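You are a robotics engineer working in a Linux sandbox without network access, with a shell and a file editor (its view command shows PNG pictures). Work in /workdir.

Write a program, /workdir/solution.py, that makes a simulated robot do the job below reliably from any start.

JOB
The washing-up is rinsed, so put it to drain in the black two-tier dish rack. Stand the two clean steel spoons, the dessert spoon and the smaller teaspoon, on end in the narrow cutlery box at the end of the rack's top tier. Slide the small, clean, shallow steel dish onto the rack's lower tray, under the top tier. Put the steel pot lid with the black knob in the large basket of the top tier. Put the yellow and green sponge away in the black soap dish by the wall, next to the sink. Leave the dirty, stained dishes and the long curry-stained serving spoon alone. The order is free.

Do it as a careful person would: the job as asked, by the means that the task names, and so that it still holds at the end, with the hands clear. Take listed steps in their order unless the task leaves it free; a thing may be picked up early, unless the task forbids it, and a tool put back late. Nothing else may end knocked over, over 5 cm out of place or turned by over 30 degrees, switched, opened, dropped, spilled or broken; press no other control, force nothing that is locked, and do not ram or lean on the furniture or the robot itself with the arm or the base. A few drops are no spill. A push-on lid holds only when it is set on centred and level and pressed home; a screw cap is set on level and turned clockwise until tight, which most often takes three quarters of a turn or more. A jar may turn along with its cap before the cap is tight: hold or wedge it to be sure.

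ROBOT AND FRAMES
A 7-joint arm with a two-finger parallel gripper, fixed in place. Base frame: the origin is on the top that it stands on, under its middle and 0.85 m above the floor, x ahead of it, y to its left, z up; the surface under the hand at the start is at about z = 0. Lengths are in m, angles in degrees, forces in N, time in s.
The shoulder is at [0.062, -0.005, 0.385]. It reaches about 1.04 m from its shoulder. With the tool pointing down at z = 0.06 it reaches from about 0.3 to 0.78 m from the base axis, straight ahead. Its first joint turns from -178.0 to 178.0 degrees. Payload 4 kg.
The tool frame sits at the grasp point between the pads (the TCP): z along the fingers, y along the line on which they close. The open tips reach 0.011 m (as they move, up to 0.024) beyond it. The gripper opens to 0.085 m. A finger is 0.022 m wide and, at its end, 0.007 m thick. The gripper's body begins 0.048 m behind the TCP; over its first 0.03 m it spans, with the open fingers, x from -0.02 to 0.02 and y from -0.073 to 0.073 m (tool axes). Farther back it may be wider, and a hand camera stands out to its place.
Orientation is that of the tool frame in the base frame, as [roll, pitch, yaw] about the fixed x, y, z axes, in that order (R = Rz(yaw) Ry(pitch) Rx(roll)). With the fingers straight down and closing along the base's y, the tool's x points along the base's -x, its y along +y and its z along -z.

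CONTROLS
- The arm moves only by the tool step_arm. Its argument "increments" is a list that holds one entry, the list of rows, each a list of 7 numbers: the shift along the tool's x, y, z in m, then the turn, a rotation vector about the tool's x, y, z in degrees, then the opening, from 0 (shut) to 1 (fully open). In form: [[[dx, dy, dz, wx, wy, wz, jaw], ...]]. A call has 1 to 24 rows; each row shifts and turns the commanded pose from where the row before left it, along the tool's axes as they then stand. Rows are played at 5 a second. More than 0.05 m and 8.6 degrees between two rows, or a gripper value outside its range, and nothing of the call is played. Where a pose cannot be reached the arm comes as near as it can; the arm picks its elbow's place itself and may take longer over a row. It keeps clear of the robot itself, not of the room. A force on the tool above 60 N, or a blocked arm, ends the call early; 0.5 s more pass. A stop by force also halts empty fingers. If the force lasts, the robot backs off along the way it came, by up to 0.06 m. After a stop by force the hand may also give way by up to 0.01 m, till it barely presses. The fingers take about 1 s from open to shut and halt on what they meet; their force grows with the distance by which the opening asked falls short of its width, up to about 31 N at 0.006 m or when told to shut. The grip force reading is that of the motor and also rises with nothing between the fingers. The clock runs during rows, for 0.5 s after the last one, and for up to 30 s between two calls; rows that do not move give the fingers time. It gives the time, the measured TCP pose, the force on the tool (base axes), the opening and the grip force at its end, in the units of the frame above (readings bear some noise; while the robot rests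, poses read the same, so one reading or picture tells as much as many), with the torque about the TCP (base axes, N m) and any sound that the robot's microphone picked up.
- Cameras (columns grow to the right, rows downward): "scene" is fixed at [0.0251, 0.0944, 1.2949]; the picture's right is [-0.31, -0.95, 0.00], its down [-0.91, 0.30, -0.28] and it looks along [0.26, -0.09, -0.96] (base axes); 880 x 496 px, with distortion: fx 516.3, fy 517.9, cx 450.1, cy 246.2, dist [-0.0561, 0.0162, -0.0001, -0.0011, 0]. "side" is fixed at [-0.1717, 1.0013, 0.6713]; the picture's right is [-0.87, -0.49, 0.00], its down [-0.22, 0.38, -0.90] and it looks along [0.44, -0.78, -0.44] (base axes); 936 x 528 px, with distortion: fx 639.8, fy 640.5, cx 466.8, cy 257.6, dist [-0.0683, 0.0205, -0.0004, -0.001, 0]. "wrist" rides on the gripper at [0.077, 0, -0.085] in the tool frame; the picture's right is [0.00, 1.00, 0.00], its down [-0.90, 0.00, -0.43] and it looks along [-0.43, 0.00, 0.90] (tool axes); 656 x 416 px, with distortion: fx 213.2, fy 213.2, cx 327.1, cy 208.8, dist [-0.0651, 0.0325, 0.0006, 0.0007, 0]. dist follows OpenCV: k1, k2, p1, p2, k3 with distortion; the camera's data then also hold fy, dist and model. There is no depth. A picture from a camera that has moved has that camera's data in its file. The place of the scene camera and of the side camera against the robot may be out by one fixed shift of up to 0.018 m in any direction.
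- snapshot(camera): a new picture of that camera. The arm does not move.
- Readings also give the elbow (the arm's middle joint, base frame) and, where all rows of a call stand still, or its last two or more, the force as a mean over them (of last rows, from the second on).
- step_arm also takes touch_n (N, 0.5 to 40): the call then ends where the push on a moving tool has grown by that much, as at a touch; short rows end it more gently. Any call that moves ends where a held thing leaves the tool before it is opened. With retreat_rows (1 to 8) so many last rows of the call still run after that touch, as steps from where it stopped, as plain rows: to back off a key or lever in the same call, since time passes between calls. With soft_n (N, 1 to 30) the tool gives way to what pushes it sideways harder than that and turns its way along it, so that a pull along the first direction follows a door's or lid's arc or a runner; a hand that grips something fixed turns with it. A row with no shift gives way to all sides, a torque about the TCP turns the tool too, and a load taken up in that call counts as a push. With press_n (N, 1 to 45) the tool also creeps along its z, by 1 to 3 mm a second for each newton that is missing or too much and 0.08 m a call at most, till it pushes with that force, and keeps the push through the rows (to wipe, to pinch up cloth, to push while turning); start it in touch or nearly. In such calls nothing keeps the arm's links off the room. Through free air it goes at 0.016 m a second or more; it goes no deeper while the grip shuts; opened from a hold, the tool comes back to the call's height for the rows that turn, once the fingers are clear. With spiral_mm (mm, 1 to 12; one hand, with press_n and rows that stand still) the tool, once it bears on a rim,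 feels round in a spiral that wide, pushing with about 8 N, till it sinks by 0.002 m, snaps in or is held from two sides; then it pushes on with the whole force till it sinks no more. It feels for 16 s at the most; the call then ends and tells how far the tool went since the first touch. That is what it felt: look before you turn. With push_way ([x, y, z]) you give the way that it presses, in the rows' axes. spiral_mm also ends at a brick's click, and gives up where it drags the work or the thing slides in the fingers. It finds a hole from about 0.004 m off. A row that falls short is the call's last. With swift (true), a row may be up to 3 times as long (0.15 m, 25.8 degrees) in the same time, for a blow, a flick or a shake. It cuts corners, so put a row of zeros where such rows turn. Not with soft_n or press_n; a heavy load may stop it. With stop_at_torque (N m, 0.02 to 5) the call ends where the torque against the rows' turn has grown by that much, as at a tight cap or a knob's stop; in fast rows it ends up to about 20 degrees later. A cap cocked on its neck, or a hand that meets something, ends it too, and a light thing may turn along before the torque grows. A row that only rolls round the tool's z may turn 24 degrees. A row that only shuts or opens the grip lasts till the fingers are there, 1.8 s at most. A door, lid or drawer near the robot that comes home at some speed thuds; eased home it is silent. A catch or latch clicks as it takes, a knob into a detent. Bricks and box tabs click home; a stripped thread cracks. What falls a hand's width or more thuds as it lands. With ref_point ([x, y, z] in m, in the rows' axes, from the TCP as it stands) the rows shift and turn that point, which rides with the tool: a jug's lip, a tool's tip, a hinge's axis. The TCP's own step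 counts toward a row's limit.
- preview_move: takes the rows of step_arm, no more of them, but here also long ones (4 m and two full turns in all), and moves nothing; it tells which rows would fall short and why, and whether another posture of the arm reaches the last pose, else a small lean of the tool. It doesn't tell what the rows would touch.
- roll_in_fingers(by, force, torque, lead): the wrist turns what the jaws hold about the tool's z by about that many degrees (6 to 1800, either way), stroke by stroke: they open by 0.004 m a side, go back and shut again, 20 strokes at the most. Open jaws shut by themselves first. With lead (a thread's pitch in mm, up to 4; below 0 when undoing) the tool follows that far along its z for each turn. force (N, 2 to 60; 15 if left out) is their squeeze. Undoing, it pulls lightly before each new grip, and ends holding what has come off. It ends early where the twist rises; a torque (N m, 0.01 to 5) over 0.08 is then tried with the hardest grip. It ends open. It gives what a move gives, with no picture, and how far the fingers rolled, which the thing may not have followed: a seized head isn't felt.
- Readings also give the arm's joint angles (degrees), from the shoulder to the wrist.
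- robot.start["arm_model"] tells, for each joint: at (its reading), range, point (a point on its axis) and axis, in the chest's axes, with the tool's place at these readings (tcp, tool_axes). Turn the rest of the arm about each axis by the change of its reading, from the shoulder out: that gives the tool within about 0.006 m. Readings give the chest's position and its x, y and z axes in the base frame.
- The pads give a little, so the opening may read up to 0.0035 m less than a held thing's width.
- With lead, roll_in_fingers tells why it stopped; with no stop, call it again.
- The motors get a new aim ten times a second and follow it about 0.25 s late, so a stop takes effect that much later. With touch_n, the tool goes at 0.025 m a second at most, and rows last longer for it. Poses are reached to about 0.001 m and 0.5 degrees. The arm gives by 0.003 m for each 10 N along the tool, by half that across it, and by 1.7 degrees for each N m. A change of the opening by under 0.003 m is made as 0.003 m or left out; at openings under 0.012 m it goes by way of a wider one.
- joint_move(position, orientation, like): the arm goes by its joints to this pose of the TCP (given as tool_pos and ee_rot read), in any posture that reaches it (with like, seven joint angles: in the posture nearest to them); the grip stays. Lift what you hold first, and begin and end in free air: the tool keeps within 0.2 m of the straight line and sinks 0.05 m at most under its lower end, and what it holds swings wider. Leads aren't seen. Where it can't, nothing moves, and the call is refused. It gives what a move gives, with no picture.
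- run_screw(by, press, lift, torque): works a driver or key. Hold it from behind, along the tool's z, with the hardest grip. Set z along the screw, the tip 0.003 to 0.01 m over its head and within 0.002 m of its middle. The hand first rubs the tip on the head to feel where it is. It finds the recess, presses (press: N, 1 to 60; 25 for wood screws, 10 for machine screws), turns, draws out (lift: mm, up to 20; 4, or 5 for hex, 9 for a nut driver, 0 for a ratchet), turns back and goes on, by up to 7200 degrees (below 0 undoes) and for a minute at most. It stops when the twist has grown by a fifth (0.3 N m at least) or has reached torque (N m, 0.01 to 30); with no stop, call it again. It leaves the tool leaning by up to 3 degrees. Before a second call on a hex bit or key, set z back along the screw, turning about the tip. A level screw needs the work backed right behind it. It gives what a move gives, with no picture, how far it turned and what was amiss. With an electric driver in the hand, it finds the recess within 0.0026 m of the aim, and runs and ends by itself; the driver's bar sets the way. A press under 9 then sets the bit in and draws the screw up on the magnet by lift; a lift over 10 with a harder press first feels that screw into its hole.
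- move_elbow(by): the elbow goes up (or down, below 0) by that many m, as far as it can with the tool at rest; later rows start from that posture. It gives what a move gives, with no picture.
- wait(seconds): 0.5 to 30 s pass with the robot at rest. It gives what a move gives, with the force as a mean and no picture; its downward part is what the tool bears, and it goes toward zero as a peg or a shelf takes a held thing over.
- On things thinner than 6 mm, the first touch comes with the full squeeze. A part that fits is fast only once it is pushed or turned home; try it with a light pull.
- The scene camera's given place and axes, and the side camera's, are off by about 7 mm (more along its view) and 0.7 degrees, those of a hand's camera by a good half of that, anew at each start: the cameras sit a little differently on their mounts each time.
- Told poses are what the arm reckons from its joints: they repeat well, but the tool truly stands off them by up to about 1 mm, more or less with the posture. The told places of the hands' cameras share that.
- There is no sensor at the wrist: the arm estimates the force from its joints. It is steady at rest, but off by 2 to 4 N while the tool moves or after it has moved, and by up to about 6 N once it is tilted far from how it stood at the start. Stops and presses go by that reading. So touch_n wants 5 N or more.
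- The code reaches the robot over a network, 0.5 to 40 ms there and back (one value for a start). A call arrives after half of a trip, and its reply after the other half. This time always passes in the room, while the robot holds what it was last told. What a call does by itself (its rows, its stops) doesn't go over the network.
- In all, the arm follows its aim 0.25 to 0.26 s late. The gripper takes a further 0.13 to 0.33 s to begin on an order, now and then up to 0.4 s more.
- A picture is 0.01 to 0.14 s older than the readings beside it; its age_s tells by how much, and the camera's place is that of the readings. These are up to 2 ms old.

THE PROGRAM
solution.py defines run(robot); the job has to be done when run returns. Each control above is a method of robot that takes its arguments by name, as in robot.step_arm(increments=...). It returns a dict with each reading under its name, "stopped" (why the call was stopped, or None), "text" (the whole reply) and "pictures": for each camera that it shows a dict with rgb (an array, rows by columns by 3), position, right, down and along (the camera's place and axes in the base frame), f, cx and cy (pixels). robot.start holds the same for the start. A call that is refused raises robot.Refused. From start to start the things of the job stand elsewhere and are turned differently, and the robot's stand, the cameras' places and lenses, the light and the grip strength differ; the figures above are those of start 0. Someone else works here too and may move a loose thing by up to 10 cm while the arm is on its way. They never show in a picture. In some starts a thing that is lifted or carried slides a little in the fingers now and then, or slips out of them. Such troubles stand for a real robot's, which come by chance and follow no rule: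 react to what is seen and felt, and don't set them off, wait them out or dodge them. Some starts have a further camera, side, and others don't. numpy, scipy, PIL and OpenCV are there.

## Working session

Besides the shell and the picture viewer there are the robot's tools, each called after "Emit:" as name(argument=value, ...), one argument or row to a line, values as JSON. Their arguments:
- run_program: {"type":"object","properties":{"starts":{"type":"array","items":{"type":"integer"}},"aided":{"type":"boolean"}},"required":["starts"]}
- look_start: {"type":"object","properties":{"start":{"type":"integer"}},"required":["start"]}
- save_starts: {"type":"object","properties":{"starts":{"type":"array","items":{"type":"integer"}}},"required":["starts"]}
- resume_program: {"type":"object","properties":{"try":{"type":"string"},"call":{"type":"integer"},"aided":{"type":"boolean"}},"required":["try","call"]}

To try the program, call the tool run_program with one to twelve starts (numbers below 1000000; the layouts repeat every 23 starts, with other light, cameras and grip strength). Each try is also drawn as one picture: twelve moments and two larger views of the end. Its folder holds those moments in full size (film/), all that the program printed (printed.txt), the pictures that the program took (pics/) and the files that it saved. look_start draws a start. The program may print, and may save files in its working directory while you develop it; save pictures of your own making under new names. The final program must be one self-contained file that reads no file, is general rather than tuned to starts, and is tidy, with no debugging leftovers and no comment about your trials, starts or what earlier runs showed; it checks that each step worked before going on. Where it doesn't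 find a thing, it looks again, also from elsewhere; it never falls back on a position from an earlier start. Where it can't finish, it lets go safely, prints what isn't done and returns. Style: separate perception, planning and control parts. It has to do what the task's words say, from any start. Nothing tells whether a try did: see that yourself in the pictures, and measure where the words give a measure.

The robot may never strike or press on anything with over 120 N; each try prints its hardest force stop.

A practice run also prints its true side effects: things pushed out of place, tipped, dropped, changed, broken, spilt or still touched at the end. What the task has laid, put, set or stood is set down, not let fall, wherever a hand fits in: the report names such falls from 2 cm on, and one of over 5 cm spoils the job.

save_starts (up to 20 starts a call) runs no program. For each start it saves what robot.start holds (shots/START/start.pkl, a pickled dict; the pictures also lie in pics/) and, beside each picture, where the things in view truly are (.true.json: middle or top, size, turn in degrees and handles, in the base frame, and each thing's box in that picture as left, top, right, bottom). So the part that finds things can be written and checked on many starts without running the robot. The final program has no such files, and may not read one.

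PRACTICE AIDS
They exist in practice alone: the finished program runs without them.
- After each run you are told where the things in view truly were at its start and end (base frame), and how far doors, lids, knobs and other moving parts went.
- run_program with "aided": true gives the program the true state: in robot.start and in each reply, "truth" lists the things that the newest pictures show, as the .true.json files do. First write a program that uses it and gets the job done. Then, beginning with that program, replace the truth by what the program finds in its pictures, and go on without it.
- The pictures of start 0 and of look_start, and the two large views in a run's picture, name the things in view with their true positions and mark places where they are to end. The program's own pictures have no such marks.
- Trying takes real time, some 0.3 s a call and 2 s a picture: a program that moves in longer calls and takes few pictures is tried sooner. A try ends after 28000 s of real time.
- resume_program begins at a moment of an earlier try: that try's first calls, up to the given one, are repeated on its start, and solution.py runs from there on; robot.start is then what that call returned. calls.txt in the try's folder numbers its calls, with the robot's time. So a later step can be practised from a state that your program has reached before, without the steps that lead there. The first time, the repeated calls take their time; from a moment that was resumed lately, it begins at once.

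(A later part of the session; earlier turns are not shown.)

```bash
cd /workdir/dev/src; cat 14_eye* 24_task* 22_plan*
```

```text
class Eye:
    """Keeps the record of the world in line with what the views show."""

    def __init__(self, world):
        self.world, self.counter = world, Counter()

    def calibrate(self, views):
        for reach in (12, 4):
            self.counter.calibrate(views, reach)
        self.counter.take_in(views)

    def study(self, views):
        """Gets further views of the counter ready to be searched."""
        for view in views:
            self.counter.register(view)
        self.leave_out_rack(views)
        self.counter.take_in(views)

    def leave_out_rack(self, views):
        if self.world.rack is not None:
            corners = np.array(list(itertools.product((-1, 1), (-1, 1), (0.1, 1)))) * (*RACK_HALF, RACK_TOP)
            for view in views:
                view.leave_out(place(self.world.rack, corners))

    def clear_of(self, names, margin, points):
        """Whether points lie over the counter, with a margin to the solids of some names."""
        solids = [solid for solid in self.world.solids() if solid.name in names]
        return distance(solids, points * [1, 1, 0] + 0.005 * Z).min(0).reshape(points.shape[:-1]) > margin

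    def on_counter(self, points):
        return self.clear_of(("wall", "tray floor", "soap dish"), 0.008, points) & (points[..., 0] > 0.05)

    def find_furniture(self, views):
        """Looks for the soap dish, the rack, and the walls of the corner in which the rack stands."""
        world = self.world
        if world.soap is None:
            world.soap = find(SOAP_DISH, views, lambda points: points[..., 1] < 0)
        if world.rack is None:
            world.rack = find(RACK, views, lambda points: points[..., 0] > 0.3)
        if world.rack is not None:
            from_middle = np.abs(place(inv(world.rack), cell_points())[..., :2] - MAT_MIDDLE)
            self.counter.off_mat = (from_middle - MAT_HALF).max(-1)
            x, y, _ = place(world.rack, (RACK_HALF[0], -RACK_HALF[1], 0))
            world.back = wall_foot(views, 0, x + np.arange(0, 0.14, 0.001), np.arange(0.15, 0.65, 0.01))
            world.right = wall_foot([view for view in views if view.tool[1, 3] < 0.15], 1,
                                    y - np.arange(0.012, 0.026, 0.001), np.arange(-0.1, 0.4, 0.01))

    def guesses(self, name, views):
        """Poses at which further views show that a thing may lie on the counter, the likeliest first."""
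        self.study(views)
        found = sightings(name, views, self.on_counter, count=10, leeway=0.15)
        return [pose for pose, _ in sorted(found, key=lambda fit: -fit[1])]

    def find_thing(self, name, views, near=None):
        """Looks for a thing on the counter, or only near a pose. Returns whether it was found."""
        def allowed(points):
            close = near is None or np.linalg.norm(points[..., :2] - near[:2, 3], axis=-1) < 0.16
            return close & self.on_counter(points)

        rival = {TEASPOON: SPOON, SPOON: TEASPOON}.get(name)
        pose = find(name, views, allowed, None if rival in self.world.stowed else rival, self.world.things)
        if pose is not None:
            self.world.things[name] = pose
            self.world.stowed.pop(name, None)
            own = thing_solids(name, pose)
            self.world.clutter = [lump for lump in self.world.clutter if distance(own, lump.pose[:3, 3]).min() > 0.01]
        return pose is not None

    def find_clutter(self, views):
        """Takes whatever else stands on the open counter beside the rack as in the way."""
        def allowed(points):
            beside = (points[..., 0] > 0.15) & (points[..., 1] > 0.25)
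            return beside & self.clear_of(("wall", "tray floor", *self.world.things), 0.025, points)

        self.world.clutter = [drum("clutter", circle, circle[2], 0, 0.045) for circle in blobs(views, allowed)]

    def lies_at(self, name, view, pose, play=0.002):
        return lies_at(name, self.counter.register(view), pose, play)

    def sag_of(self, name, view, grasp):
        view.seen_by(view.told.corrected(self.counter.correction))
        return sag_of(name, view, view.tool @ inv(grasp.tool))

    def in_place(self, name, view):
        """Whether a view shows a thing where it was put away."""
        pose = self.world.stowed[name]
        if name in SPOON_LENGTH:
            return stands_at(name, self.counter.register(view), pose)
        return self.lies_at(name, view, flat(*pose[:2, 3], z=TRAY_FLOOR) if name == DISH else pose, play=0.006)


# Planning: the kitchen ----------------------------------------------------------------------------

def room_solids(back, right):
    """The counter and what is fixed to the walls, given the x of the back wall and the y of the right one."""
    corner = flat(back, right)
    return [box("counter", corner, (-3, 3), (-3, 3), (-1, 0)),
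            box("wall", corner, (0, 1), (-3, 3), (0, 2)),
            box("wall", corner, (-3, 3), (-1, 0.008), (0, 2)),
            box("wall fittings", corner, (-0.752, -0.442), (-1, 0.028), (0.25, 0.57)),
            box("tap", corner, (-1.4, -1.0), (0, 0.253), (0, 0.45)),
            box("shelf", corner, (-0.327, 0), (0.693, 3), (0.675, 1)),
            box("shelf", corner, (-0.142, 0), (0.803, 3), (0.59, 1))]


def soap_solids(soap):
    return [box("soap dish", soap, (-0.157, 0.157), (-0.1, 0.1), (0, SOAP_TOP)),
            drum("bottle", place(soap, (-0.064, -0.013, 0)), 0.03, 0, 0.17)]


def rack_solids(rack):
    length = (-0.246, 0.246)
    solids = [box("tier floor", rack, (-0.119, 0.119), length, (0.175, TIER_FLOOR)),
              box("tray floor", rack, (-0.14, 0.14), length, (0, TRAY_FLOOR)),
              box("ribs", rack, (-0.045, 0.045), (-0.22, 0.12), (TIER_FLOOR, RIB_TOP)),
              box("rack", rack, (-0.13, 0.13), (DIVIDER - 0.007, DIVIDER), (TIER_FLOOR, 0.271))]
    for s in (-1, 1):
        solids += [box("rack", rack, (s * 0.122, s * 0.128), length, (0.175, 0.22)),
                   box("rack", rack, (s * 0.126, s * 0.133), length, (0.21, RACK_TOP)),
                   box("rack", rack, (s * 0.13, s * 0.146), length, (0.252, RACK_TOP)),
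                   box("rack", rack, (-0.146, 0.146), (s * 0.223, s * 0.246), (0, 0.22)),
                   box("rack", rack, (-0.146, 0.146), (s * 0.228, s * 0.246), (0.21, RACK_TOP)),
                   box("tray rim", rack, (s * 0.129, s * 0.146), length, (0, 0.047))]
    return solids


def footing(name, pose):
    """The level frame on the ground under a thing, which may lie askew or upside down."""
    spheres = thing_spheres(name)
    lowest = (place(pose, spheres[:, :3])[:, 2] - spheres[:, 3]).min()
    return flat(*pose[:2, 3], yaw_of(pose), lowest if lowest > 0.008 else 0)


def thing_solids(name, pose):
    """The room that a thing takes up."""
    level = footing(name, pose)
    centre, z = level[:3, 3], level[2, 3]
    if name == LID:
        return [drum(name, centre, radius, z, z + height)
                for radius, height in ((LID_RADIUS, 0.012), (0.07, 0.022), (0.021, LID_HEIGHT))]
    if name == DISH:
        return [drum(name, centre, DISH_RADIUS, z, z + DISH_HEIGHT)]
    if name == SPONGE:
        return [Solid(name, level, np.divide(SPONGE_SIZE[:2], 2), z, z + SPONGE_SIZE[2])]
    n = SPOON_LENGTH[name]
    if abs(pose[2, 0]) > 0.5:
        stations = np.linspace(-0.5, 0.3, 7)
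        radii = 0.006 + n * np.interp(stations, SPOON_SHAPE[:, 0], SPOON_SHAPE[:, 1])
        return [drum(name, p, radius, p[2] - 0.025, p[2] + 0.003)
                for p, radius in zip(place(pose, np.outer(stations, n * X)), radii)]
    return [box(name, level, (-0.5 * n, 0.2 * n), (-0.03 * n, 0.03 * n), (z, z + 0.12 * n)),
            box(name, level, (0.2 * n, 0.5 * n), (-0.1 * n, 0.1 * n), (z, z + 0.1 * n))]


def thing_spheres(name):
    """Spheres (x, y, z, radius) that outline a thing in its own frame."""
    def beads(radius, z, size, count):
        return np.c_[ring(radius - size, z, count), np.full(count, size)]

    if name == LID:
        return np.vstack([beads(LID_RADIUS, 0.007, 0.007, 30), beads(0.06, 0.01, 0.01, 10)])
    if name == DISH:
        return np.vstack([beads(DISH_RADIUS, 0.025, 0.005, 14), beads(0.04, 0.005, 0.005, 14)])
    if name == SPONGE:
        return np.array([(x, y, z, 0.008) for x in np.linspace(-0.038, 0.038, 4)
                         for y in (-0.023, 0, 0.023) for z in (0.008, 0.024)])
    shape = SPOON_SHAPE * SPOON_LENGTH[name]
    edge = [(x, side * max(half - 0.003, 0), z, 0.003) for x, half, z in shape for side in (-1, 1)]
    return np.array(edge + [(0.33 * SPOON_LENGTH[name], 0, 0.008, 0.008)])


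@dataclass
class World:
    """What is known of the kitchen: the walls, the rack, the soap dish, the things and other clutter."""
    back: float = 0.74
    right: float = -0.388
    rack: np.ndarray = None
    soap: np.ndarray = None
    things: dict = field(default_factory=dict)
    stowed: dict = field(default_factory=dict)
    clutter: list = field(default_factory=list)
    built: tuple = ((), [])

    def solids(self):
        """All that is in the way. The list is built anew only when something has changed."""
        poses = {**self.things, **self.stowed}
        state = (self.back, self.right, self.rack, self.soap, self.clutter, *poses.values())
        if list(map(id, state)) != list(map(id, self.built[0])):
            solids = self.furniture() + self.clutter
            for name, pose in poses.items():
                solids += thing_solids(name, pose)
            self.built = state, solids
        return self.built[1]

    def furniture(self):
        """The fixed solids. Generous boxes stand in for what has not been seen."""
        solids = room_solids(self.back, self.right) + [box("unseen", np.eye(4), (0.1, 2), (0.83, 2), (0, 0.18))]
        if self.rack is None:
            solids.append(box("rack", np.eye(4), (0.36, 1), (-1, 0.13), (0, 0.28)))
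            solids += room_solids(self.back, self.right - 0.07)
        else:
            solids += rack_solids(self.rack)
        if self.soap is None:
            return solids + [box("soap dish", np.eye(4), (-0.2, 0.25), (-1, -0.17), (0, 0.18))]
        return solids + soap_solids(self.soap)


class Planner:
    """Checks postures against the solids of the room, and finds ways between them."""
    LIMIT_SLACK = np.radians(3)
    FREE_MARGIN = 0.025
    WEIGHTS = np.array([1, 1, 0.8, 0.8, 0.5, 0.5, 0.3])
    OWN_PARTS = [box("plate", np.eye(4), (-0.11, 0.135), (-0.15, 0.225), (0, 0.1)),
                 drum("pole", (-0.05, 0.165), 0.05, 0, 1.5)]
    COLUMN = drum("column", (0.06, 0), 0.07, 0, 0.45)

    def __init__(self, kinematics, world):
        self.kin, self.world = kinematics, world
        self.arm_margin = 0.015

    def keep_wider(self):
        """Gives the arm's links more room from now on."""
        self.arm_margin = min(self.arm_margin + 0.015, 0.05)

    def spheres_gap(self, centres, radii, solids):
        """The least gap between each set of spheres (n, k, 3) and the solids."""
        low, high = centres.min((0, 1)), centres.max((0, 1))
        reach = distance(solids, (low + high) / 2)[:, 0] - np.linalg.norm(high - low) / 2 - radii.max()
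        near = [solid for solid, gap in zip(solids, reach) if gap < 0.08]
        if not near:
            return np.full(len(centres), 0.08)
        parts = np.array_split(centres, centres.size // 12000 + 1)
        gaps = np.concatenate([distance(near, part).min(0) for part in parts]).reshape(centres.shape[:2]) - radii
        return np.minimum(gaps.min(1), 0.08)

    def hand_gap(self, poses, spheres, skip=()):
        """The gap between spheres that ride on the tool and the room, at each pose."""
        if not len(spheres):
            return np.full(len(poses), 0.08)
        poses = np.asarray(poses)
        centres = spheres[:, :3] @ poses[:, :3, :3].transpose(0, 2, 1) + poses[:, None, :3, 3]
        solids = [s for s in self.world.solids() if s.name not in skip] + self.OWN_PARTS + [self.COLUMN]
        return self.spheres_gap(centres, spheres[:, 3], solids)

    def arm_gap(self, q):
        """The gap between the arm's links and the room, less the margin that they must keep."""
        points = self.kin.forward(q)[0]
        shoulder, elbow, wrist = points[:, 1:2], points[:, 3:4], points[:, 5:6]
        t = np.linspace(0.2, 1, 6)[:, None]
        centres = np.concatenate([shoulder + t * (elbow - shoulder), elbow + t * (wrist - elbow)], 1)
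        radii = np.array([0.055] * 5 + [0.075] + [0.055] * 5 + [0.058])
        return self.spheres_gap(centres, radii, self.world.solids() + self.OWN_PARTS) - self.arm_margin

    def freedom(self, q, opening):
        """Positive for postures in which the arm and the empty hand are well clear of everything."""
        points, _, tool = self.kin.forward(q)
        poses = np.concatenate([tool, points[:, 7, :, None]], 2)
        return np.minimum(self.arm_gap(q), self.hand_gap(poses, np.vstack(hand_spheres(opening))) - self.FREE_MARGIN)

    def straight(self, q, poses, slack=LIMIT_SLACK):
        """Follows straight tool moves through the poses from each posture in q. Returns the indices of those
        that manage it within the limits and clear of the room, and how cramped they get, from 0 to 1."""
        q = np.atleast_2d(q)
        indices, cramp = np.arange(len(q)), np.zeros(len(q))
        for pose in through(poses, 0.04, 8):
            if not len(q):
                break
            moved, miss = self.kin.follow(q, pose)
            spare, gap = np.minimum(self.kin.slack(moved), moved[:, 5]), self.arm_gap(moved)
            good = (miss < 0.002) & (spare > slack) & (gap > -0.005) & (np.abs(moved - q).max(1) < 0.45)
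            cramp = np.max([cramp, 1 - spare / 0.3, 1 - gap / 0.03], 0)
            indices, q, cramp = indices[good], moved[good], cramp[good]
        return indices, cramp

    def entries(self, start, poses):
        """The widest range of postures at the first pose from which the tool can go straight through the rest,
        and their costs: for joint travel from the start, a swivelled elbow, being cramped and being near an
        end of the range. The cheapest come first."""
        q = self.kin.postures(poses[0])
        good, cramp = self.straight(q, poses)
        breaks = (np.diff(good) > 1) | (np.abs(np.diff(q[good], axis=0)) > 2).any(1)
        widest = max(np.split(np.arange(len(good)), np.flatnonzero(breaks) + 1), key=len)
        q, cramp = q[good[widest]], cramp[widest]
        inset = np.minimum(np.arange(len(q)), np.arange(len(q))[::-1])
        cost = 0.1 * np.abs(q - start) @ self.WEIGHTS + 0.3 * np.abs(q[:, 2]) + 1.5 * cramp ** 2 + 0.6 * 0.4 ** inset
        return q[np.argsort(cost)], np.sort(cost)

    def route(self, start, goal, opening, seed=0):
        """Postures to pass on a free way from start to goal, straight in joint space; None if there is none."""
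        rng = np.random.default_rng(seed)
        ends = np.array([start, goal])
        gap_at_ends = self.freedom(ends, opening) - 0.002

        def advance(a, b):
            """Whether the way from a to b is free, and the farthest posture on it that is well clear."""
            q = np.linspace(a, b, int(np.abs(b - a).max() / 0.035) + 2)
            from_ends = np.abs(q[:, None] - ends).max(2)
            need = np.minimum((gap_at_ends + 0.04 * np.maximum(from_ends - 0.2, 0)).min(1), 0)
            for first in range(0, len(q), 16):
                bad = np.flatnonzero(self.freedom(q[first:first + 16], opening) < need[first:first + 16])
                if len(bad):
                    return False, q[max(first + bad[0] - 2, 0)]
            return True, b

        def grow():
            """Grows a tree from each end toward random stopovers until the trees meet."""
            trees = [[[start]], [[goal]]]
            for count in range(400):
                target = self.stopover(start, goal, rng)
                for turn_of_tree in (0, 1):
                    tree = trees[(count + turn_of_tree) % 2]
                    branch = min(tree, key=lambda way: np.linalg.norm((way[-1] - target) * self.WEIGHTS))
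                    arrived, target = advance(branch[-1], target)
                    if np.abs(target - branch[-1]).max() > 0.02 or arrived:
                        tree.append(branch + [target])
                    elif not turn_of_tree:
                        break
                    if arrived and turn_of_tree:
                        return trees[0][-1] + trees[1][-1][-2::-1]
            return None

        def shorten(way):
            for _ in range(25):
                i = rng.integers(1, len(way) - 1)
                middle = way[i] + rng.uniform(0.2, 0.7) * ((way[i - 1] + way[i + 1]) / 2 - way[i])
                if len(way) > 3 and advance(way[i - 1], way[i + 1])[0]:
                    del way[i]
                elif advance(way[i - 1], middle)[0] and advance(way[i + 1], middle)[0]:
                    way[i] = middle
            return way

        if advance(start, goal)[0]:
            return [goal]
        first = grow()
        if first is None:
            return None
        ways = [shorten(way) for way in (first, grow(), grow()) if way]
        return min(ways, key=lambda way: np.abs(np.diff(way, axis=0) * self.WEIGHTS).sum() + 0.3 * len(way))[1:]

    def stopover(self, start, goal, rng):
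        """A random posture above one of the ends or between them, with the tool raised and drawn in."""
        t = np.clip(rng.uniform(-0.5, 1.5), 0, 1)
        q = start + t * (goal - start)
        pose = self.kin.pose(q)
        outward = spin(Z, rng.normal(0, 0.35)) @ unit((pose[:3, 3] - self.kin.shoulder) * [1, 1, 0])
        spot = self.kin.shoulder * [1, 1, 0] + rng.uniform(0.28, 0.55) * outward + rng.uniform(0.2, 0.52) * Z
        part = min(rng.uniform(0.2, 1.4), 1)
        aim = frame(pose[:3, 3] + part * (spot - pose[:3, 3] + rng.normal(0, 0.04, 3)), pose[:3, :3])
        if 0 < t < 1 and rng.random() < 0.6:
            side = self.kin.pose(start if rng.random() < 0.5 else goal)[:3, :3]
            twist = Rot.from_matrix(pose[:3, :3] @ side.T).as_quat()
            aim[:3, :3] = Rot.from_quat(twist * [0, 0, 1, 1] + [0, 0, 0, 1e-9]).as_matrix() @ side
        elif rng.random() < 0.6:
            downward = part * rng.random() * np.cross(pose[:3, 2], -Z) + part * rng.normal(0, 0.4) * Z
            aim[:3, :3] = Rot.from_rotvec(downward).as_matrix() @ pose[:3, :3]
        for pose in between(pose, aim, step=0.07, degrees=15):
            q = self.kin.follow(q, pose, steps=1)[0]
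        return np.clip(q[0], self.kin.limits[:, 0] + self.LIMIT_SLACK, self.kin.limits[:, 1] - self.LIMIT_SLACK)
```

```bash
cd /workdir/dev/src; cat 26_moves*
```

```text
# Planning: grasps, places and the ways between them -----------------------------------------------

@dataclass
class Grasp:
    """The tool's pose in a thing's frame, the openings before and in the grip, and how awkward it is.
    Grasps of the same kind differ only by a turn that leaves the thing looking the same."""
    tool: np.ndarray
    opening: float
    closed: float
    cost: float
    kind: tuple

    def load(self, name):
        """The spheres that outline the held thing, in the tool frame."""
        spheres = thing_spheres(name)
        return np.c_[place(inv(self.tool), spheres[:, :3]), spheres[:, 3]]


@dataclass
class Berth:
    """The poses that a thing passes on its way to rest, the solids that it may touch there, and the way
    in which the hand leaves once the fingers are clear."""
    way: list
    rests_on: tuple
    away: np.ndarray
    cost: float = 0.0

    def way_out(self, tool):
        drawn_back = tool @ shift(z=-0.04)
        return [drawn_back, frame(self.away) @ drawn_back]

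    def tool_poses(self, grasp):
        """The tool along the way to the thing's rest and out again."""
        poses = [pose @ grasp.tool for pose in self.way]
        return poses + self.way_out(poses[-1])


@dataclass
class Transfer:
    """One move of a thing: the grasp, the tool's poses from above the thing to the berth, all its poses,
    and the postures to begin in. It is final unless the thing is only moved on the counter to be taken anew."""
    grasp: Grasp
    carry: list
    berth: Berth
    way: list
    postures: np.ndarray

    @property
    def final(self):
        return "counter" not in self.berth.rests_on

    @property
    def dragged(self):
        return self.grasp.opening == 0


LIFT = 0.07
OPEN_COUNTER = np.array([0.38, 0.42, 0])
SPOON_GRIP = {TEASPOON: -0.32, SPOON: -0.18}


def pinch(spot, orientation, depth, lowest=None, opening=0.0):
    """The tool's pose with the point that lies `depth` along it at a spot. With `lowest`, the pose is
    lifted or lowered so that the lowest corner of the fingertips is at that height."""
    tool = shift(*spot) @ orientation @ shift(z=-depth)
    if lowest is not None:
        corners = [(x, y * (opening / 2 + 0.005), fingertip(opening)) for x in (-0.011, 0.011) for y in (-1, 1)]
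        tool = raised(tool, lowest - place(tool, corners)[:, 2].min())
    return tool


def grasps(name, pose, final):
    """Ways to take a thing, the best first. More of them will do where it is only moved on the counter."""
    found = []
    if name == LID:
        for heading, tilt in itertools.product(range(0, 360, 30), (0, -15, -30, -45)):
            found.append(Grasp(pinch((0, 0, KNOB_LEVEL), hand(heading, tilt), 0.008), 0.07, 0, -tilt / 10, (tilt,)))
    elif name == DISH:
        for heading, side, tilt in itertools.product(range(0, 360, 20), (-1, 1), (50,) if final else (0, -25)):
            tool = pinch((0, side * 0.042, 0.027), hand(0, tilt, -side * 10), 0.009 if final else 0.006)
            found.append(Grasp(turn(Z, heading) @ raised(tool, 0.002 * final), 0.026, 0, abs(tilt) / 25, (tilt, side)))
    elif name == SPONGE:
        ways = (itertools.product((0, -15, 15, -30, 30), (0,), (0,)) if final else
                itertools.product((0, -15, 15, -30, 30, -45, -60), (0, -12, 12), (0, -15, 15)))
        for (tilt, bank, skew), end in itertools.product(ways, (0, 180)):
            tool = pinch((0, 0, 0.016), hand(end + skew, tilt, bank), 0.006, 0.002, 0.06)
            cost = abs(tilt) / 50 + abs(bank) / 8 + abs(skew) / 10
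            found.append(Grasp(tool, FULL_OPENING, 0.032, cost, (tilt, bank, skew)))
    else:
        ways = (itertools.product((SPOON_GRIP[name],), (180,), (-30, -20, -40)) if final else
                itertools.product((-0.1, 0.05, -0.3), (0, 180), (0, -15, 15, -30, 30, -45, -60)))
        for along, heading, tilt in ways:
            spot = place(inv(footing(name, pose)) @ pose, spoon_point(name, along)) * [1, 1, 0]
            cost = abs(tilt + 28) / 20 if final else abs(tilt) / 20 + 6 * abs(along + 0.1)
            tool = pinch(spot, hand(heading, tilt), SPOON_PINCH[2], 0.0003, 0.022)
            found.append(Grasp(tool, 0.022, 0, cost, (along, heading, tilt)))
    to_thing = inv(pose) @ footing(name, pose)
    return sorted((replace(grasp, tool=to_thing @ grasp.tool) for grasp in found), key=lambda grasp: grasp.cost)


def fingertip_holds(name, pose, toward):
    """Ways to draw the sponge or a spoon toward some heading with an edge of the shut fingertips.
    The edge presses on a spot, or hooks in some way beyond the smooth back of a spoon's bowl."""
    if name == SPONGE:
        spots = [((x, 0, SPONGE_SIZE[2]), 0) for x in (0, -0.025, 0.025)]
    elif pose[2, 2] > 0:
        spots = [(spoon_point(name, along) * [1, 1, depth], 0)
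                 for along, depth in ((-0.3, 1), (0.33, 0.5), (-0.43, 1), (-0.1, 1))]
    else:
        length = SPOON_LENGTH[name]
        spots = [(length * np.array([0.33, 0, 0.03]), beyond * length) for beyond in (0.08, 0.04)]
        spots.append((spoon_point(name, -0.2), 0))
    found, ways = [], itertools.product(enumerate(spots), range(0, 360, 30), (-12, -27, -42, -55))
    for (rank, (spot, beyond)), heading, tilt in ways:
        tool = flat(*place(pose, spot)[:2], heading) @ shift(-beyond, 0, place(pose, spot)[2]) @ hand(0, tilt)
        cost = 0.3 * rank - tilt / 30 + abs(wrapped(heading - toward)) / 90
        found.append(Grasp(inv(pose) @ tool @ shift(0.01, 0, -fingertip(0)), 0, 0, cost, ("fingertips", rank)))
    return found


def leaning_spoon(name, grasp, rack, x, veer):
    """The way of a spoon from beside the rack into the cutlery box. It stands on the tip of its bowl, square to
    the end wall, and leans on that wall just a little, so that its foot does not slide."""
    def axes(line, side):
        side = unit(side - (side @ line) * line)
        return np.stack([line, side, np.cross(line, side)], 1)

    height, gap = RACK_TOP - TIER_FLOOR, 0.007
    foot = 0.03 if grasp.tool[2, 2] < 0 else 0.035
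    tip, shaft = spoon_point(name, 0.5), spoon_point(name, 0.5 - height / SPOON_LENGTH[name])
    standing = frame((x, BOX_END - foot, TIER_FLOOR), axes(unit([0, foot - gap, height]), X))
    rest = rack @ standing @ inv(frame(tip, axes(unit(shaft - tip), grasp.tool[:3, 1])))
    inward = frame(-0.012 * rack[:3, 1]) @ rest
    above = raised(inward, height + 0.03)
    beside = frame(above[:3, 3] + 0.09 * rack[:3, 1], (turn(Z, veer) @ above)[:3, :3])
    return [beside, above, raised(inward, 0.035), raised(rest, 0.018), rest]


def berths(name, grasp, world):
    """Ways to put a thing where the job wants it, when it is held in a certain grasp."""
    found, rack = [], world.rack
    held_yaw = yaw_of(grasp.tool @ hand())
    if name == LID:
        for heading in range(0, 360, 30):
            rest = rack @ flat(0, BASKET_MIDDLE, heading - held_yaw, RIB_TOP + 0.005)
            found.append(Berth([raised(rest, 0.095), rest], ("ribs",), 0.05 * Z))
    elif name == DISH:
        side = np.sign(grasp.kind[1])
        for depth, y, heading, pitch in itertools.product((-0.068, -0.076), np.arange(-0.15, 0.16, 0.03),
                                                          (55, 40, 25), (0, 4)):
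            level = rack @ flat(depth, y, side * heading, TRAY_FLOOR + 0.0007 * pitch)
            rest = level @ turn(Y, -pitch) @ turn(Z, -held_yaw)
            out = -rack[:3, 0]
            offsets = (0.07 * out + 0.04 * Z, 0.016 * out + 0.024 * Z, 0.002 * out + 0.012 * Z, 0 * Z)
            found.append(Berth([frame(offset) @ rest for offset in offsets], ("tray floor", "tray rim"),
                               0.04 * out + 0.01 * Z, -60 * (depth + 0.068) + pitch / 10))
    elif name == SPONGE:
        for end, skew in itertools.product((0, 180), (0, -15, 15, -30, 30, 90)):
            rest = world.soap @ SOAP_PAD @ flat(-0.003, 0.005, end + skew - yaw_of(SOAP_PAD))
            found.append(Berth([raised(rest, 0.065), rest], ("soap dish",), 0.04 * Z, abs(skew) / 30))
    else:
        # The dessert spoon leaves the front of the box to the teaspoon.
        front = (-0.103, -0.096, -0.084, -0.072) if name == TEASPOON else ()
        for x, veer in itertools.product((*front, *np.arange(-0.06, 0.06, 0.012)), (17, 8)):
            cost = 30 * abs(x + (0.096 if name == TEASPOON else 0.036))
            found.append(Berth(leaning_spoon(name, grasp, rack, x, veer), ("tier floor",), 0.012 * rack[:3, 1], cost))
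    return sorted(found, key=lambda berth: berth.cost)


def stages(name, pose):
    """Places on the open counter where a thing can be laid to be taken anew, the handiest first."""
    found, lying = [], inv(footing(name, pose)) @ pose
    is_round = name in (LID, DISH)
    yaws = (0, 90, 180, 270) if is_round else (90, 270, 60, 240) if name == SPONGE else (90, 60, 120)
    for x, y, yaw in itertools.product(np.arange(0.26, 0.55, 0.07), np.arange(0.3, 0.55, 0.07), yaws):
        rest = flat(x, y, yaw) @ lying
        cost = 8 * np.linalg.norm(rest[:2, 3] - OPEN_COUNTER[:2]) + (0 if is_round else abs(yaw % 180 - 90) / 60)
        found.append(Berth([raised(rest, 0.06), rest], ("counter",), 0.035 * Z, cost))
    return sorted(found, key=lambda berth: berth.cost)


def swing_between(a, b):
    """By how many degrees the line on which the fingers close turns about the vertical from a to b."""
    return wrapped(yaw_of(b @ turn(Z, 90)) - yaw_of(a @ turn(Z, 90)))


def carried(lifted, entry, bends, count):
    """The tool's poses (n, count, 4, 4) on ways from one pose to another. Each way is given by a row of
    numbers: whether it swings the long way round, and how it departs from the straight way at two gates
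    in its place, in the part of the tilting done and in the part of the swing done."""
    short = swing_between(lifted, entry)
    swing = np.radians(short - 360 * np.sign(short) * (bends[:, :1] > 0.8) * (abs(short) > 80))
    tilt = Rot.from_matrix((inv(turn(Z, short) @ lifted) @ entry)[:3, :3]).as_rotvec()
    t = np.arange(1, count + 1) / count
    tents = np.stack([np.interp(t, np.linspace(0, 1, 4), np.eye(4)[gate]) for gate in (1, 2)], 1)
    aside = tents @ (bends[:, 1:11].reshape(-1, 2, 5) * [0.09, 0.09, 0.06, 0.2, 0.2])
    poses = np.tile(np.eye(4), (len(bends), count, 1, 1))
    poses[..., :3, 3] = lifted[:3, 3] + t[:, None] * (entry - lifted)[:3, 3] + aside[..., :3]
    poses[..., :3, :3] = (spin(Z, swing * (t + aside[..., 4])) @ lifted[:3, :3]
                          @ spin(unit(tilt), np.linalg.norm(tilt) * (t + aside[..., 3])))
    return poses


class Strategy:
    """Chooses views, grasps and places that the arm can reach without touching anything else."""
    CLOSE_MARGIN = 0.004
    AMPLE_EASE = 6

    def __init__(self, planner, world):
        self.planner, self.world = planner, world
        self.misses, self.stagings = collections.Counter(), collections.Counter()

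    def gap(self, poses, spheres, skip=()):
        """The least gap between the room and spheres that ride on the tool through the poses."""
        coarse = self.planner.hand_gap(poses, spheres, skip).min()
        return coarse if coarse < 0 else self.planner.hand_gap(through(poses), spheres, skip).min()

    def is_open(self, start, pose, opening):
        """Whether the hand can go straight from a posture to a pose."""
        poses = [self.planner.kin.pose(start), pose]
        return (self.gap(poses, np.vstack(hand_spheres(opening))) > self.CLOSE_MARGIN
                and len(self.planner.straight(start, poses)[0]) > 0)

    def judge(self, poses, opening, start, skip, pads_skip):
        """The cost of taking the hand through the poses, or None if it cannot be done."""
        pads, body = hand_spheres(opening)
        gap = self.gap(poses, body, skip)
        if gap > self.CLOSE_MARGIN:
            gap = min(gap, self.gap(poses, pads, skip + pads_skip))
        if gap <= self.CLOSE_MARGIN:
            return None
        costs = self.planner.entries(start, poses)[1]
        return 60 * max(0.015 - gap, 0) + costs[0] + 3 / len(costs) if len(costs) else None

    def viewpoint(self, eye, heading, start, target=None):
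        """Postures that put the camera in free air at a point, or near it, with about that heading. It looks
        down, or toward a target. None if there are none."""
        spheres = np.vstack(hand_spheres(FULL_OPENING))
        toward = unit((np.array([0.35, 0.3, 0]) - eye) * [1, 1, 0])
        ways = itertools.product((0, 0.03, 0.06, 0.1, 0.15, 0.2), (0, 25, -25, 60, -60, 100, -100), (0, 17, -13))
        for by, aside, more in ways:
            camera = flat(*(eye + by * toward)[:2], heading + aside, eye[2])
            ahead = 0 if target is None else np.degrees(np.arctan2(place(inv(camera), target)[0], eye[2]))
            pose = camera @ hand(0, 0.7 * ahead - 12 + more) @ shift(*-CAMERA_SPOT)
            if self.planner.hand_gap([pose], spheres)[0] > 0.03:
                postures = self.planner.entries(start, [pose])[0]
                if len(postures) > 2:
                    return postures
        return None

    @staticmethod
    def workable(options, extra_cost, count):
        """Up to so many (cost, index) of the options that will do. Options come cheapest first, and those
        that cost much more than the first one that will do are not tried."""
        found = []
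        for index, option in enumerate(options):
            if found and option.cost > options[found[0][1]].cost + (1.5 if len(found) < count else 0.01):
                break
            extra = extra_cost(option)
            if extra is not None:
                found.append((option.cost + extra, index))
        return sorted(found)[:count]

    def pick_cost(self, name, pose, grasp, start):
        grip = pose @ grasp.tool
        return self.judge([raised(grip, LIFT), grip], grasp.opening, start, (name,), ("counter",))

    def berth_cost(self, name, berth, grasp, start):
        poses = berth.tool_poses(grasp)
        margin = 0.03 if "counter" in berth.rests_on else 0.001
        if self.gap(poses[:-2], grasp.load(name), (name, *berth.rests_on)) < margin:
            return None
        return self.judge(poses, grasp.opening, start, (name,), berth.rests_on)

    def carry_costs(self, name, spheres, postures, ways, ending):
        """What it costs to carry a thing along each of some ways from each of some postures. A good way
        is short and low, stays clear of the room and leaves the joints some play."""
        kin, q, cost = self.planner.kin, postures, 0
        for pose in [*ways[:, 1::2].transpose(1, 0, 2, 3), *ending]:
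            moved, miss = kin.follow(q, pose, steps=1)
            spare, jump = np.minimum(kin.slack(moved), moved[:, 5]), np.abs(moved - q).max(1)
            cost = cost + 0.3 * jump + 3 * np.maximum(jump - 0.25, 0) + 20 * np.maximum(miss - 0.01, 0)
            for play in (spare / 0.2, self.planner.arm_gap(moved) / 0.02):
                cost += np.clip(1 - play, 0, 4) ** 2 / 2
            q = moved
        gaps = self.planner.hand_gap(ways.reshape(-1, 4, 4), spheres, (name,)).reshape(len(q), -1)
        crowding = np.clip(1 - gaps / 0.04, 0, 4) ** 2
        cost += crowding.sum(1) + 8 * crowding.max(1) + 800 * np.clip(0.02 - gaps.min(1), 0, 0.02)
        turns = np.linalg.norm(np.diff(ways[..., :3, :3], axis=1), axis=(2, 3))
        steps = np.maximum(np.linalg.norm(np.diff(ways[..., :3, 3], axis=1), axis=2), 0.17 * turns)
        return cost + ((1 + 10 * ways[:, 1:, 2, 3]) * steps).sum(1)

    def connect(self, name, pose, grasp, berth, start):
        """A transfer with this grasp and berth, or None if no way between them is found."""
        grip, ending = pose @ grasp.tool, berth.tool_poses(grasp)
        lifted, spheres = raised(grip, LIFT), np.vstack([*hand_spheres(grasp.opening), grasp.load(name)])
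        postures = self.planner.kin.postures(lifted)
        postures = postures[self.planner.straight(postures, [lifted, grip])[0]]

        def costs(bends):
            chosen = np.clip((0.5 + 0.25 * bends[:, 11]) * len(postures), 0, len(postures) - 1).astype(int)
            return self.carry_costs(name, spheres[::2], postures[chosen], carried(lifted, ending[0], bends, 42),
                                    through(ending, 0.06, 12))

        carry = list(carried(lifted, ending[0], least(costs, 12, rounds=10, count=90)[None], 3)[0])
        gaps = self.planner.hand_gap(through([lifted, *carry]), spheres, (name,))
        if gaps.min() < min(0.01, gaps[0] - 0.001, gaps[-1] - 0.001):
            return None
        way = [lifted, grip, lifted, *carry, *ending]
        postures, _ = self.planner.entries(start, way)
        return Transfer(grasp, carry, berth, way, postures) if len(postures) > 1 else None

    def transfers(self, name, pose, start, final):
        """Transfers of a thing to its place or else to the open counter, the best first."""
        options = grasps(name, pose, final)
        pairs, open_berths = [], {}
        for cost, index in self.workable(options, lambda grasp: self.pick_cost(name, pose, grasp, start), 8):
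            grasp = options[index]
            places = berths(name, grasp, self.world) if final else stages(name, pose)
            kind = grasp.kind if final else index
            if kind not in open_berths:
                open_berths[kind] = self.workable(places, lambda berth: self.berth_cost(name, berth, grasp, start),
                                                  6 if final else 2)
            for extra, berth in ((extra, places[i]) for extra, i in open_berths[kind]):
                swing = swing_between(pose @ grasp.tool, berth.way[0] @ grasp.tool)
                pairs.append((cost + extra + abs(swing) / 120, grasp, berth))
        for _ in range(min(len(pairs), 10)):
            (_, grasp, berth), *pairs = sorted(pairs, key=lambda pair: pair[0])
            transfer = self.connect(name, pose, grasp, berth, start)
            if transfer is not None:
                yield transfer
            pairs = [(cost + 0.5 * (other is grasp), other, berth) for cost, other, berth in pairs]

    def drags(self, name, pose, start):
        """Transfers that draw a thing toward the open counter under the fingertips, for where no grasp fits."""
        toward = np.degrees(np.arctan2(*(OPEN_COUNTER - pose[:3, 3])[1::-1]))
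        holds = sorted((replace(hold, cost=hold.cost + self.misses[name, hold.kind])
                        for hold in fingertip_holds(name, pose, toward)), key=lambda hold: hold.cost)
        body = thing_spheres(name)
        room = min(self.gap([pose], body, (name, "counter")) - 0.002, 0.01)
        for _, index in self.workable(holds, lambda hold: self.pick_cost(name, pose, hold, start), 8):
            for length, veer in itertools.product((0.1, 0.06), (0, 30, -30, 60, -60, 85, -85)):
                berth = Berth([frame(place(turn(Z, toward + veer), length * X)) @ pose], ("counter",), 0.03 * Z)
                grip, end = pose @ holds[index].tool, berth.way[-1] @ holds[index].tool
                way = [raised(grip, LIFT), grip, end, raised(end, 0.04)]
                if (self.gap([pose, *berth.way], body, (name, "counter")) > room
                        and self.judge(way, 0, start, (name,), ("counter",)) is not None):
                    yield Transfer(holds[index], way[2:], berth, way, self.planner.entries(start, way)[0])
                    break

    def righted(self, transfer, sag, start):
        """The transfer of a spoon that has sagged in the fingers, with as much of that made up for as the arm can."""
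        for part in (1, 0.5):
            tool = transfer.grasp.tool @ frame(SPOON_PINCH) @ turn(Y, part * sag) @ frame(-SPOON_PINCH)
            grasp = replace(transfer.grasp, tool=tool)
            if len(self.planner.straight(start, transfer.berth.tool_poses(grasp), slack=0.01)[0]):
                return replace(transfer, grasp=grasp)
        return transfer

    def ease(self, name, transfer):
        """How much play a transfer leaves the elbow. It counts for less where a spoon is swung far round
        high up, and for each time that its grasp was tried in vain."""
        swing = abs(swing_between(transfer.way[0], transfer.carry[-1]))
        play = 2 if name in SPOON_LENGTH and transfer.final and swing > 110 else len(transfer.postures)
        return play - 4 * self.misses[name, transfer.grasp.kind]

    def options(self, name, pose, start):
        """Transfers with their ease: those to the thing's place, and then those to a spot on the counter.
        These are no easier than the way on from there, and count for less each time."""
        for transfer in self.transfers(name, pose, start, final=True):
            yield self.ease(name, transfer), transfer
        for transfer in itertools.islice(self.transfers(name, pose, start, final=False), 4):
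            for onward in self.transfers(name, transfer.berth.way[-1], start, final=True):
                yield min(self.ease(name, transfer), self.ease(name, onward) - 2 * self.stagings[name]), transfer

    def plan(self, name, start):
        """The next transfer for a thing: the first that is easy enough, or else the easiest. None if there is none."""
        pose, best, most = self.world.things[name], None, -np.inf
        for ease, transfer in self.options(name, pose, start):
            if ease > most:
                best, most = transfer, ease
            if ease >= self.AMPLE_EASE:
                break
        if most < 0 and name not in (LID, DISH):
            drags = itertools.islice(self.drags(name, pose, start), 4)
            best = max(drags, key=lambda drag: min(len(drag.postures), self.AMPLE_EASE), default=best)
        return best
```

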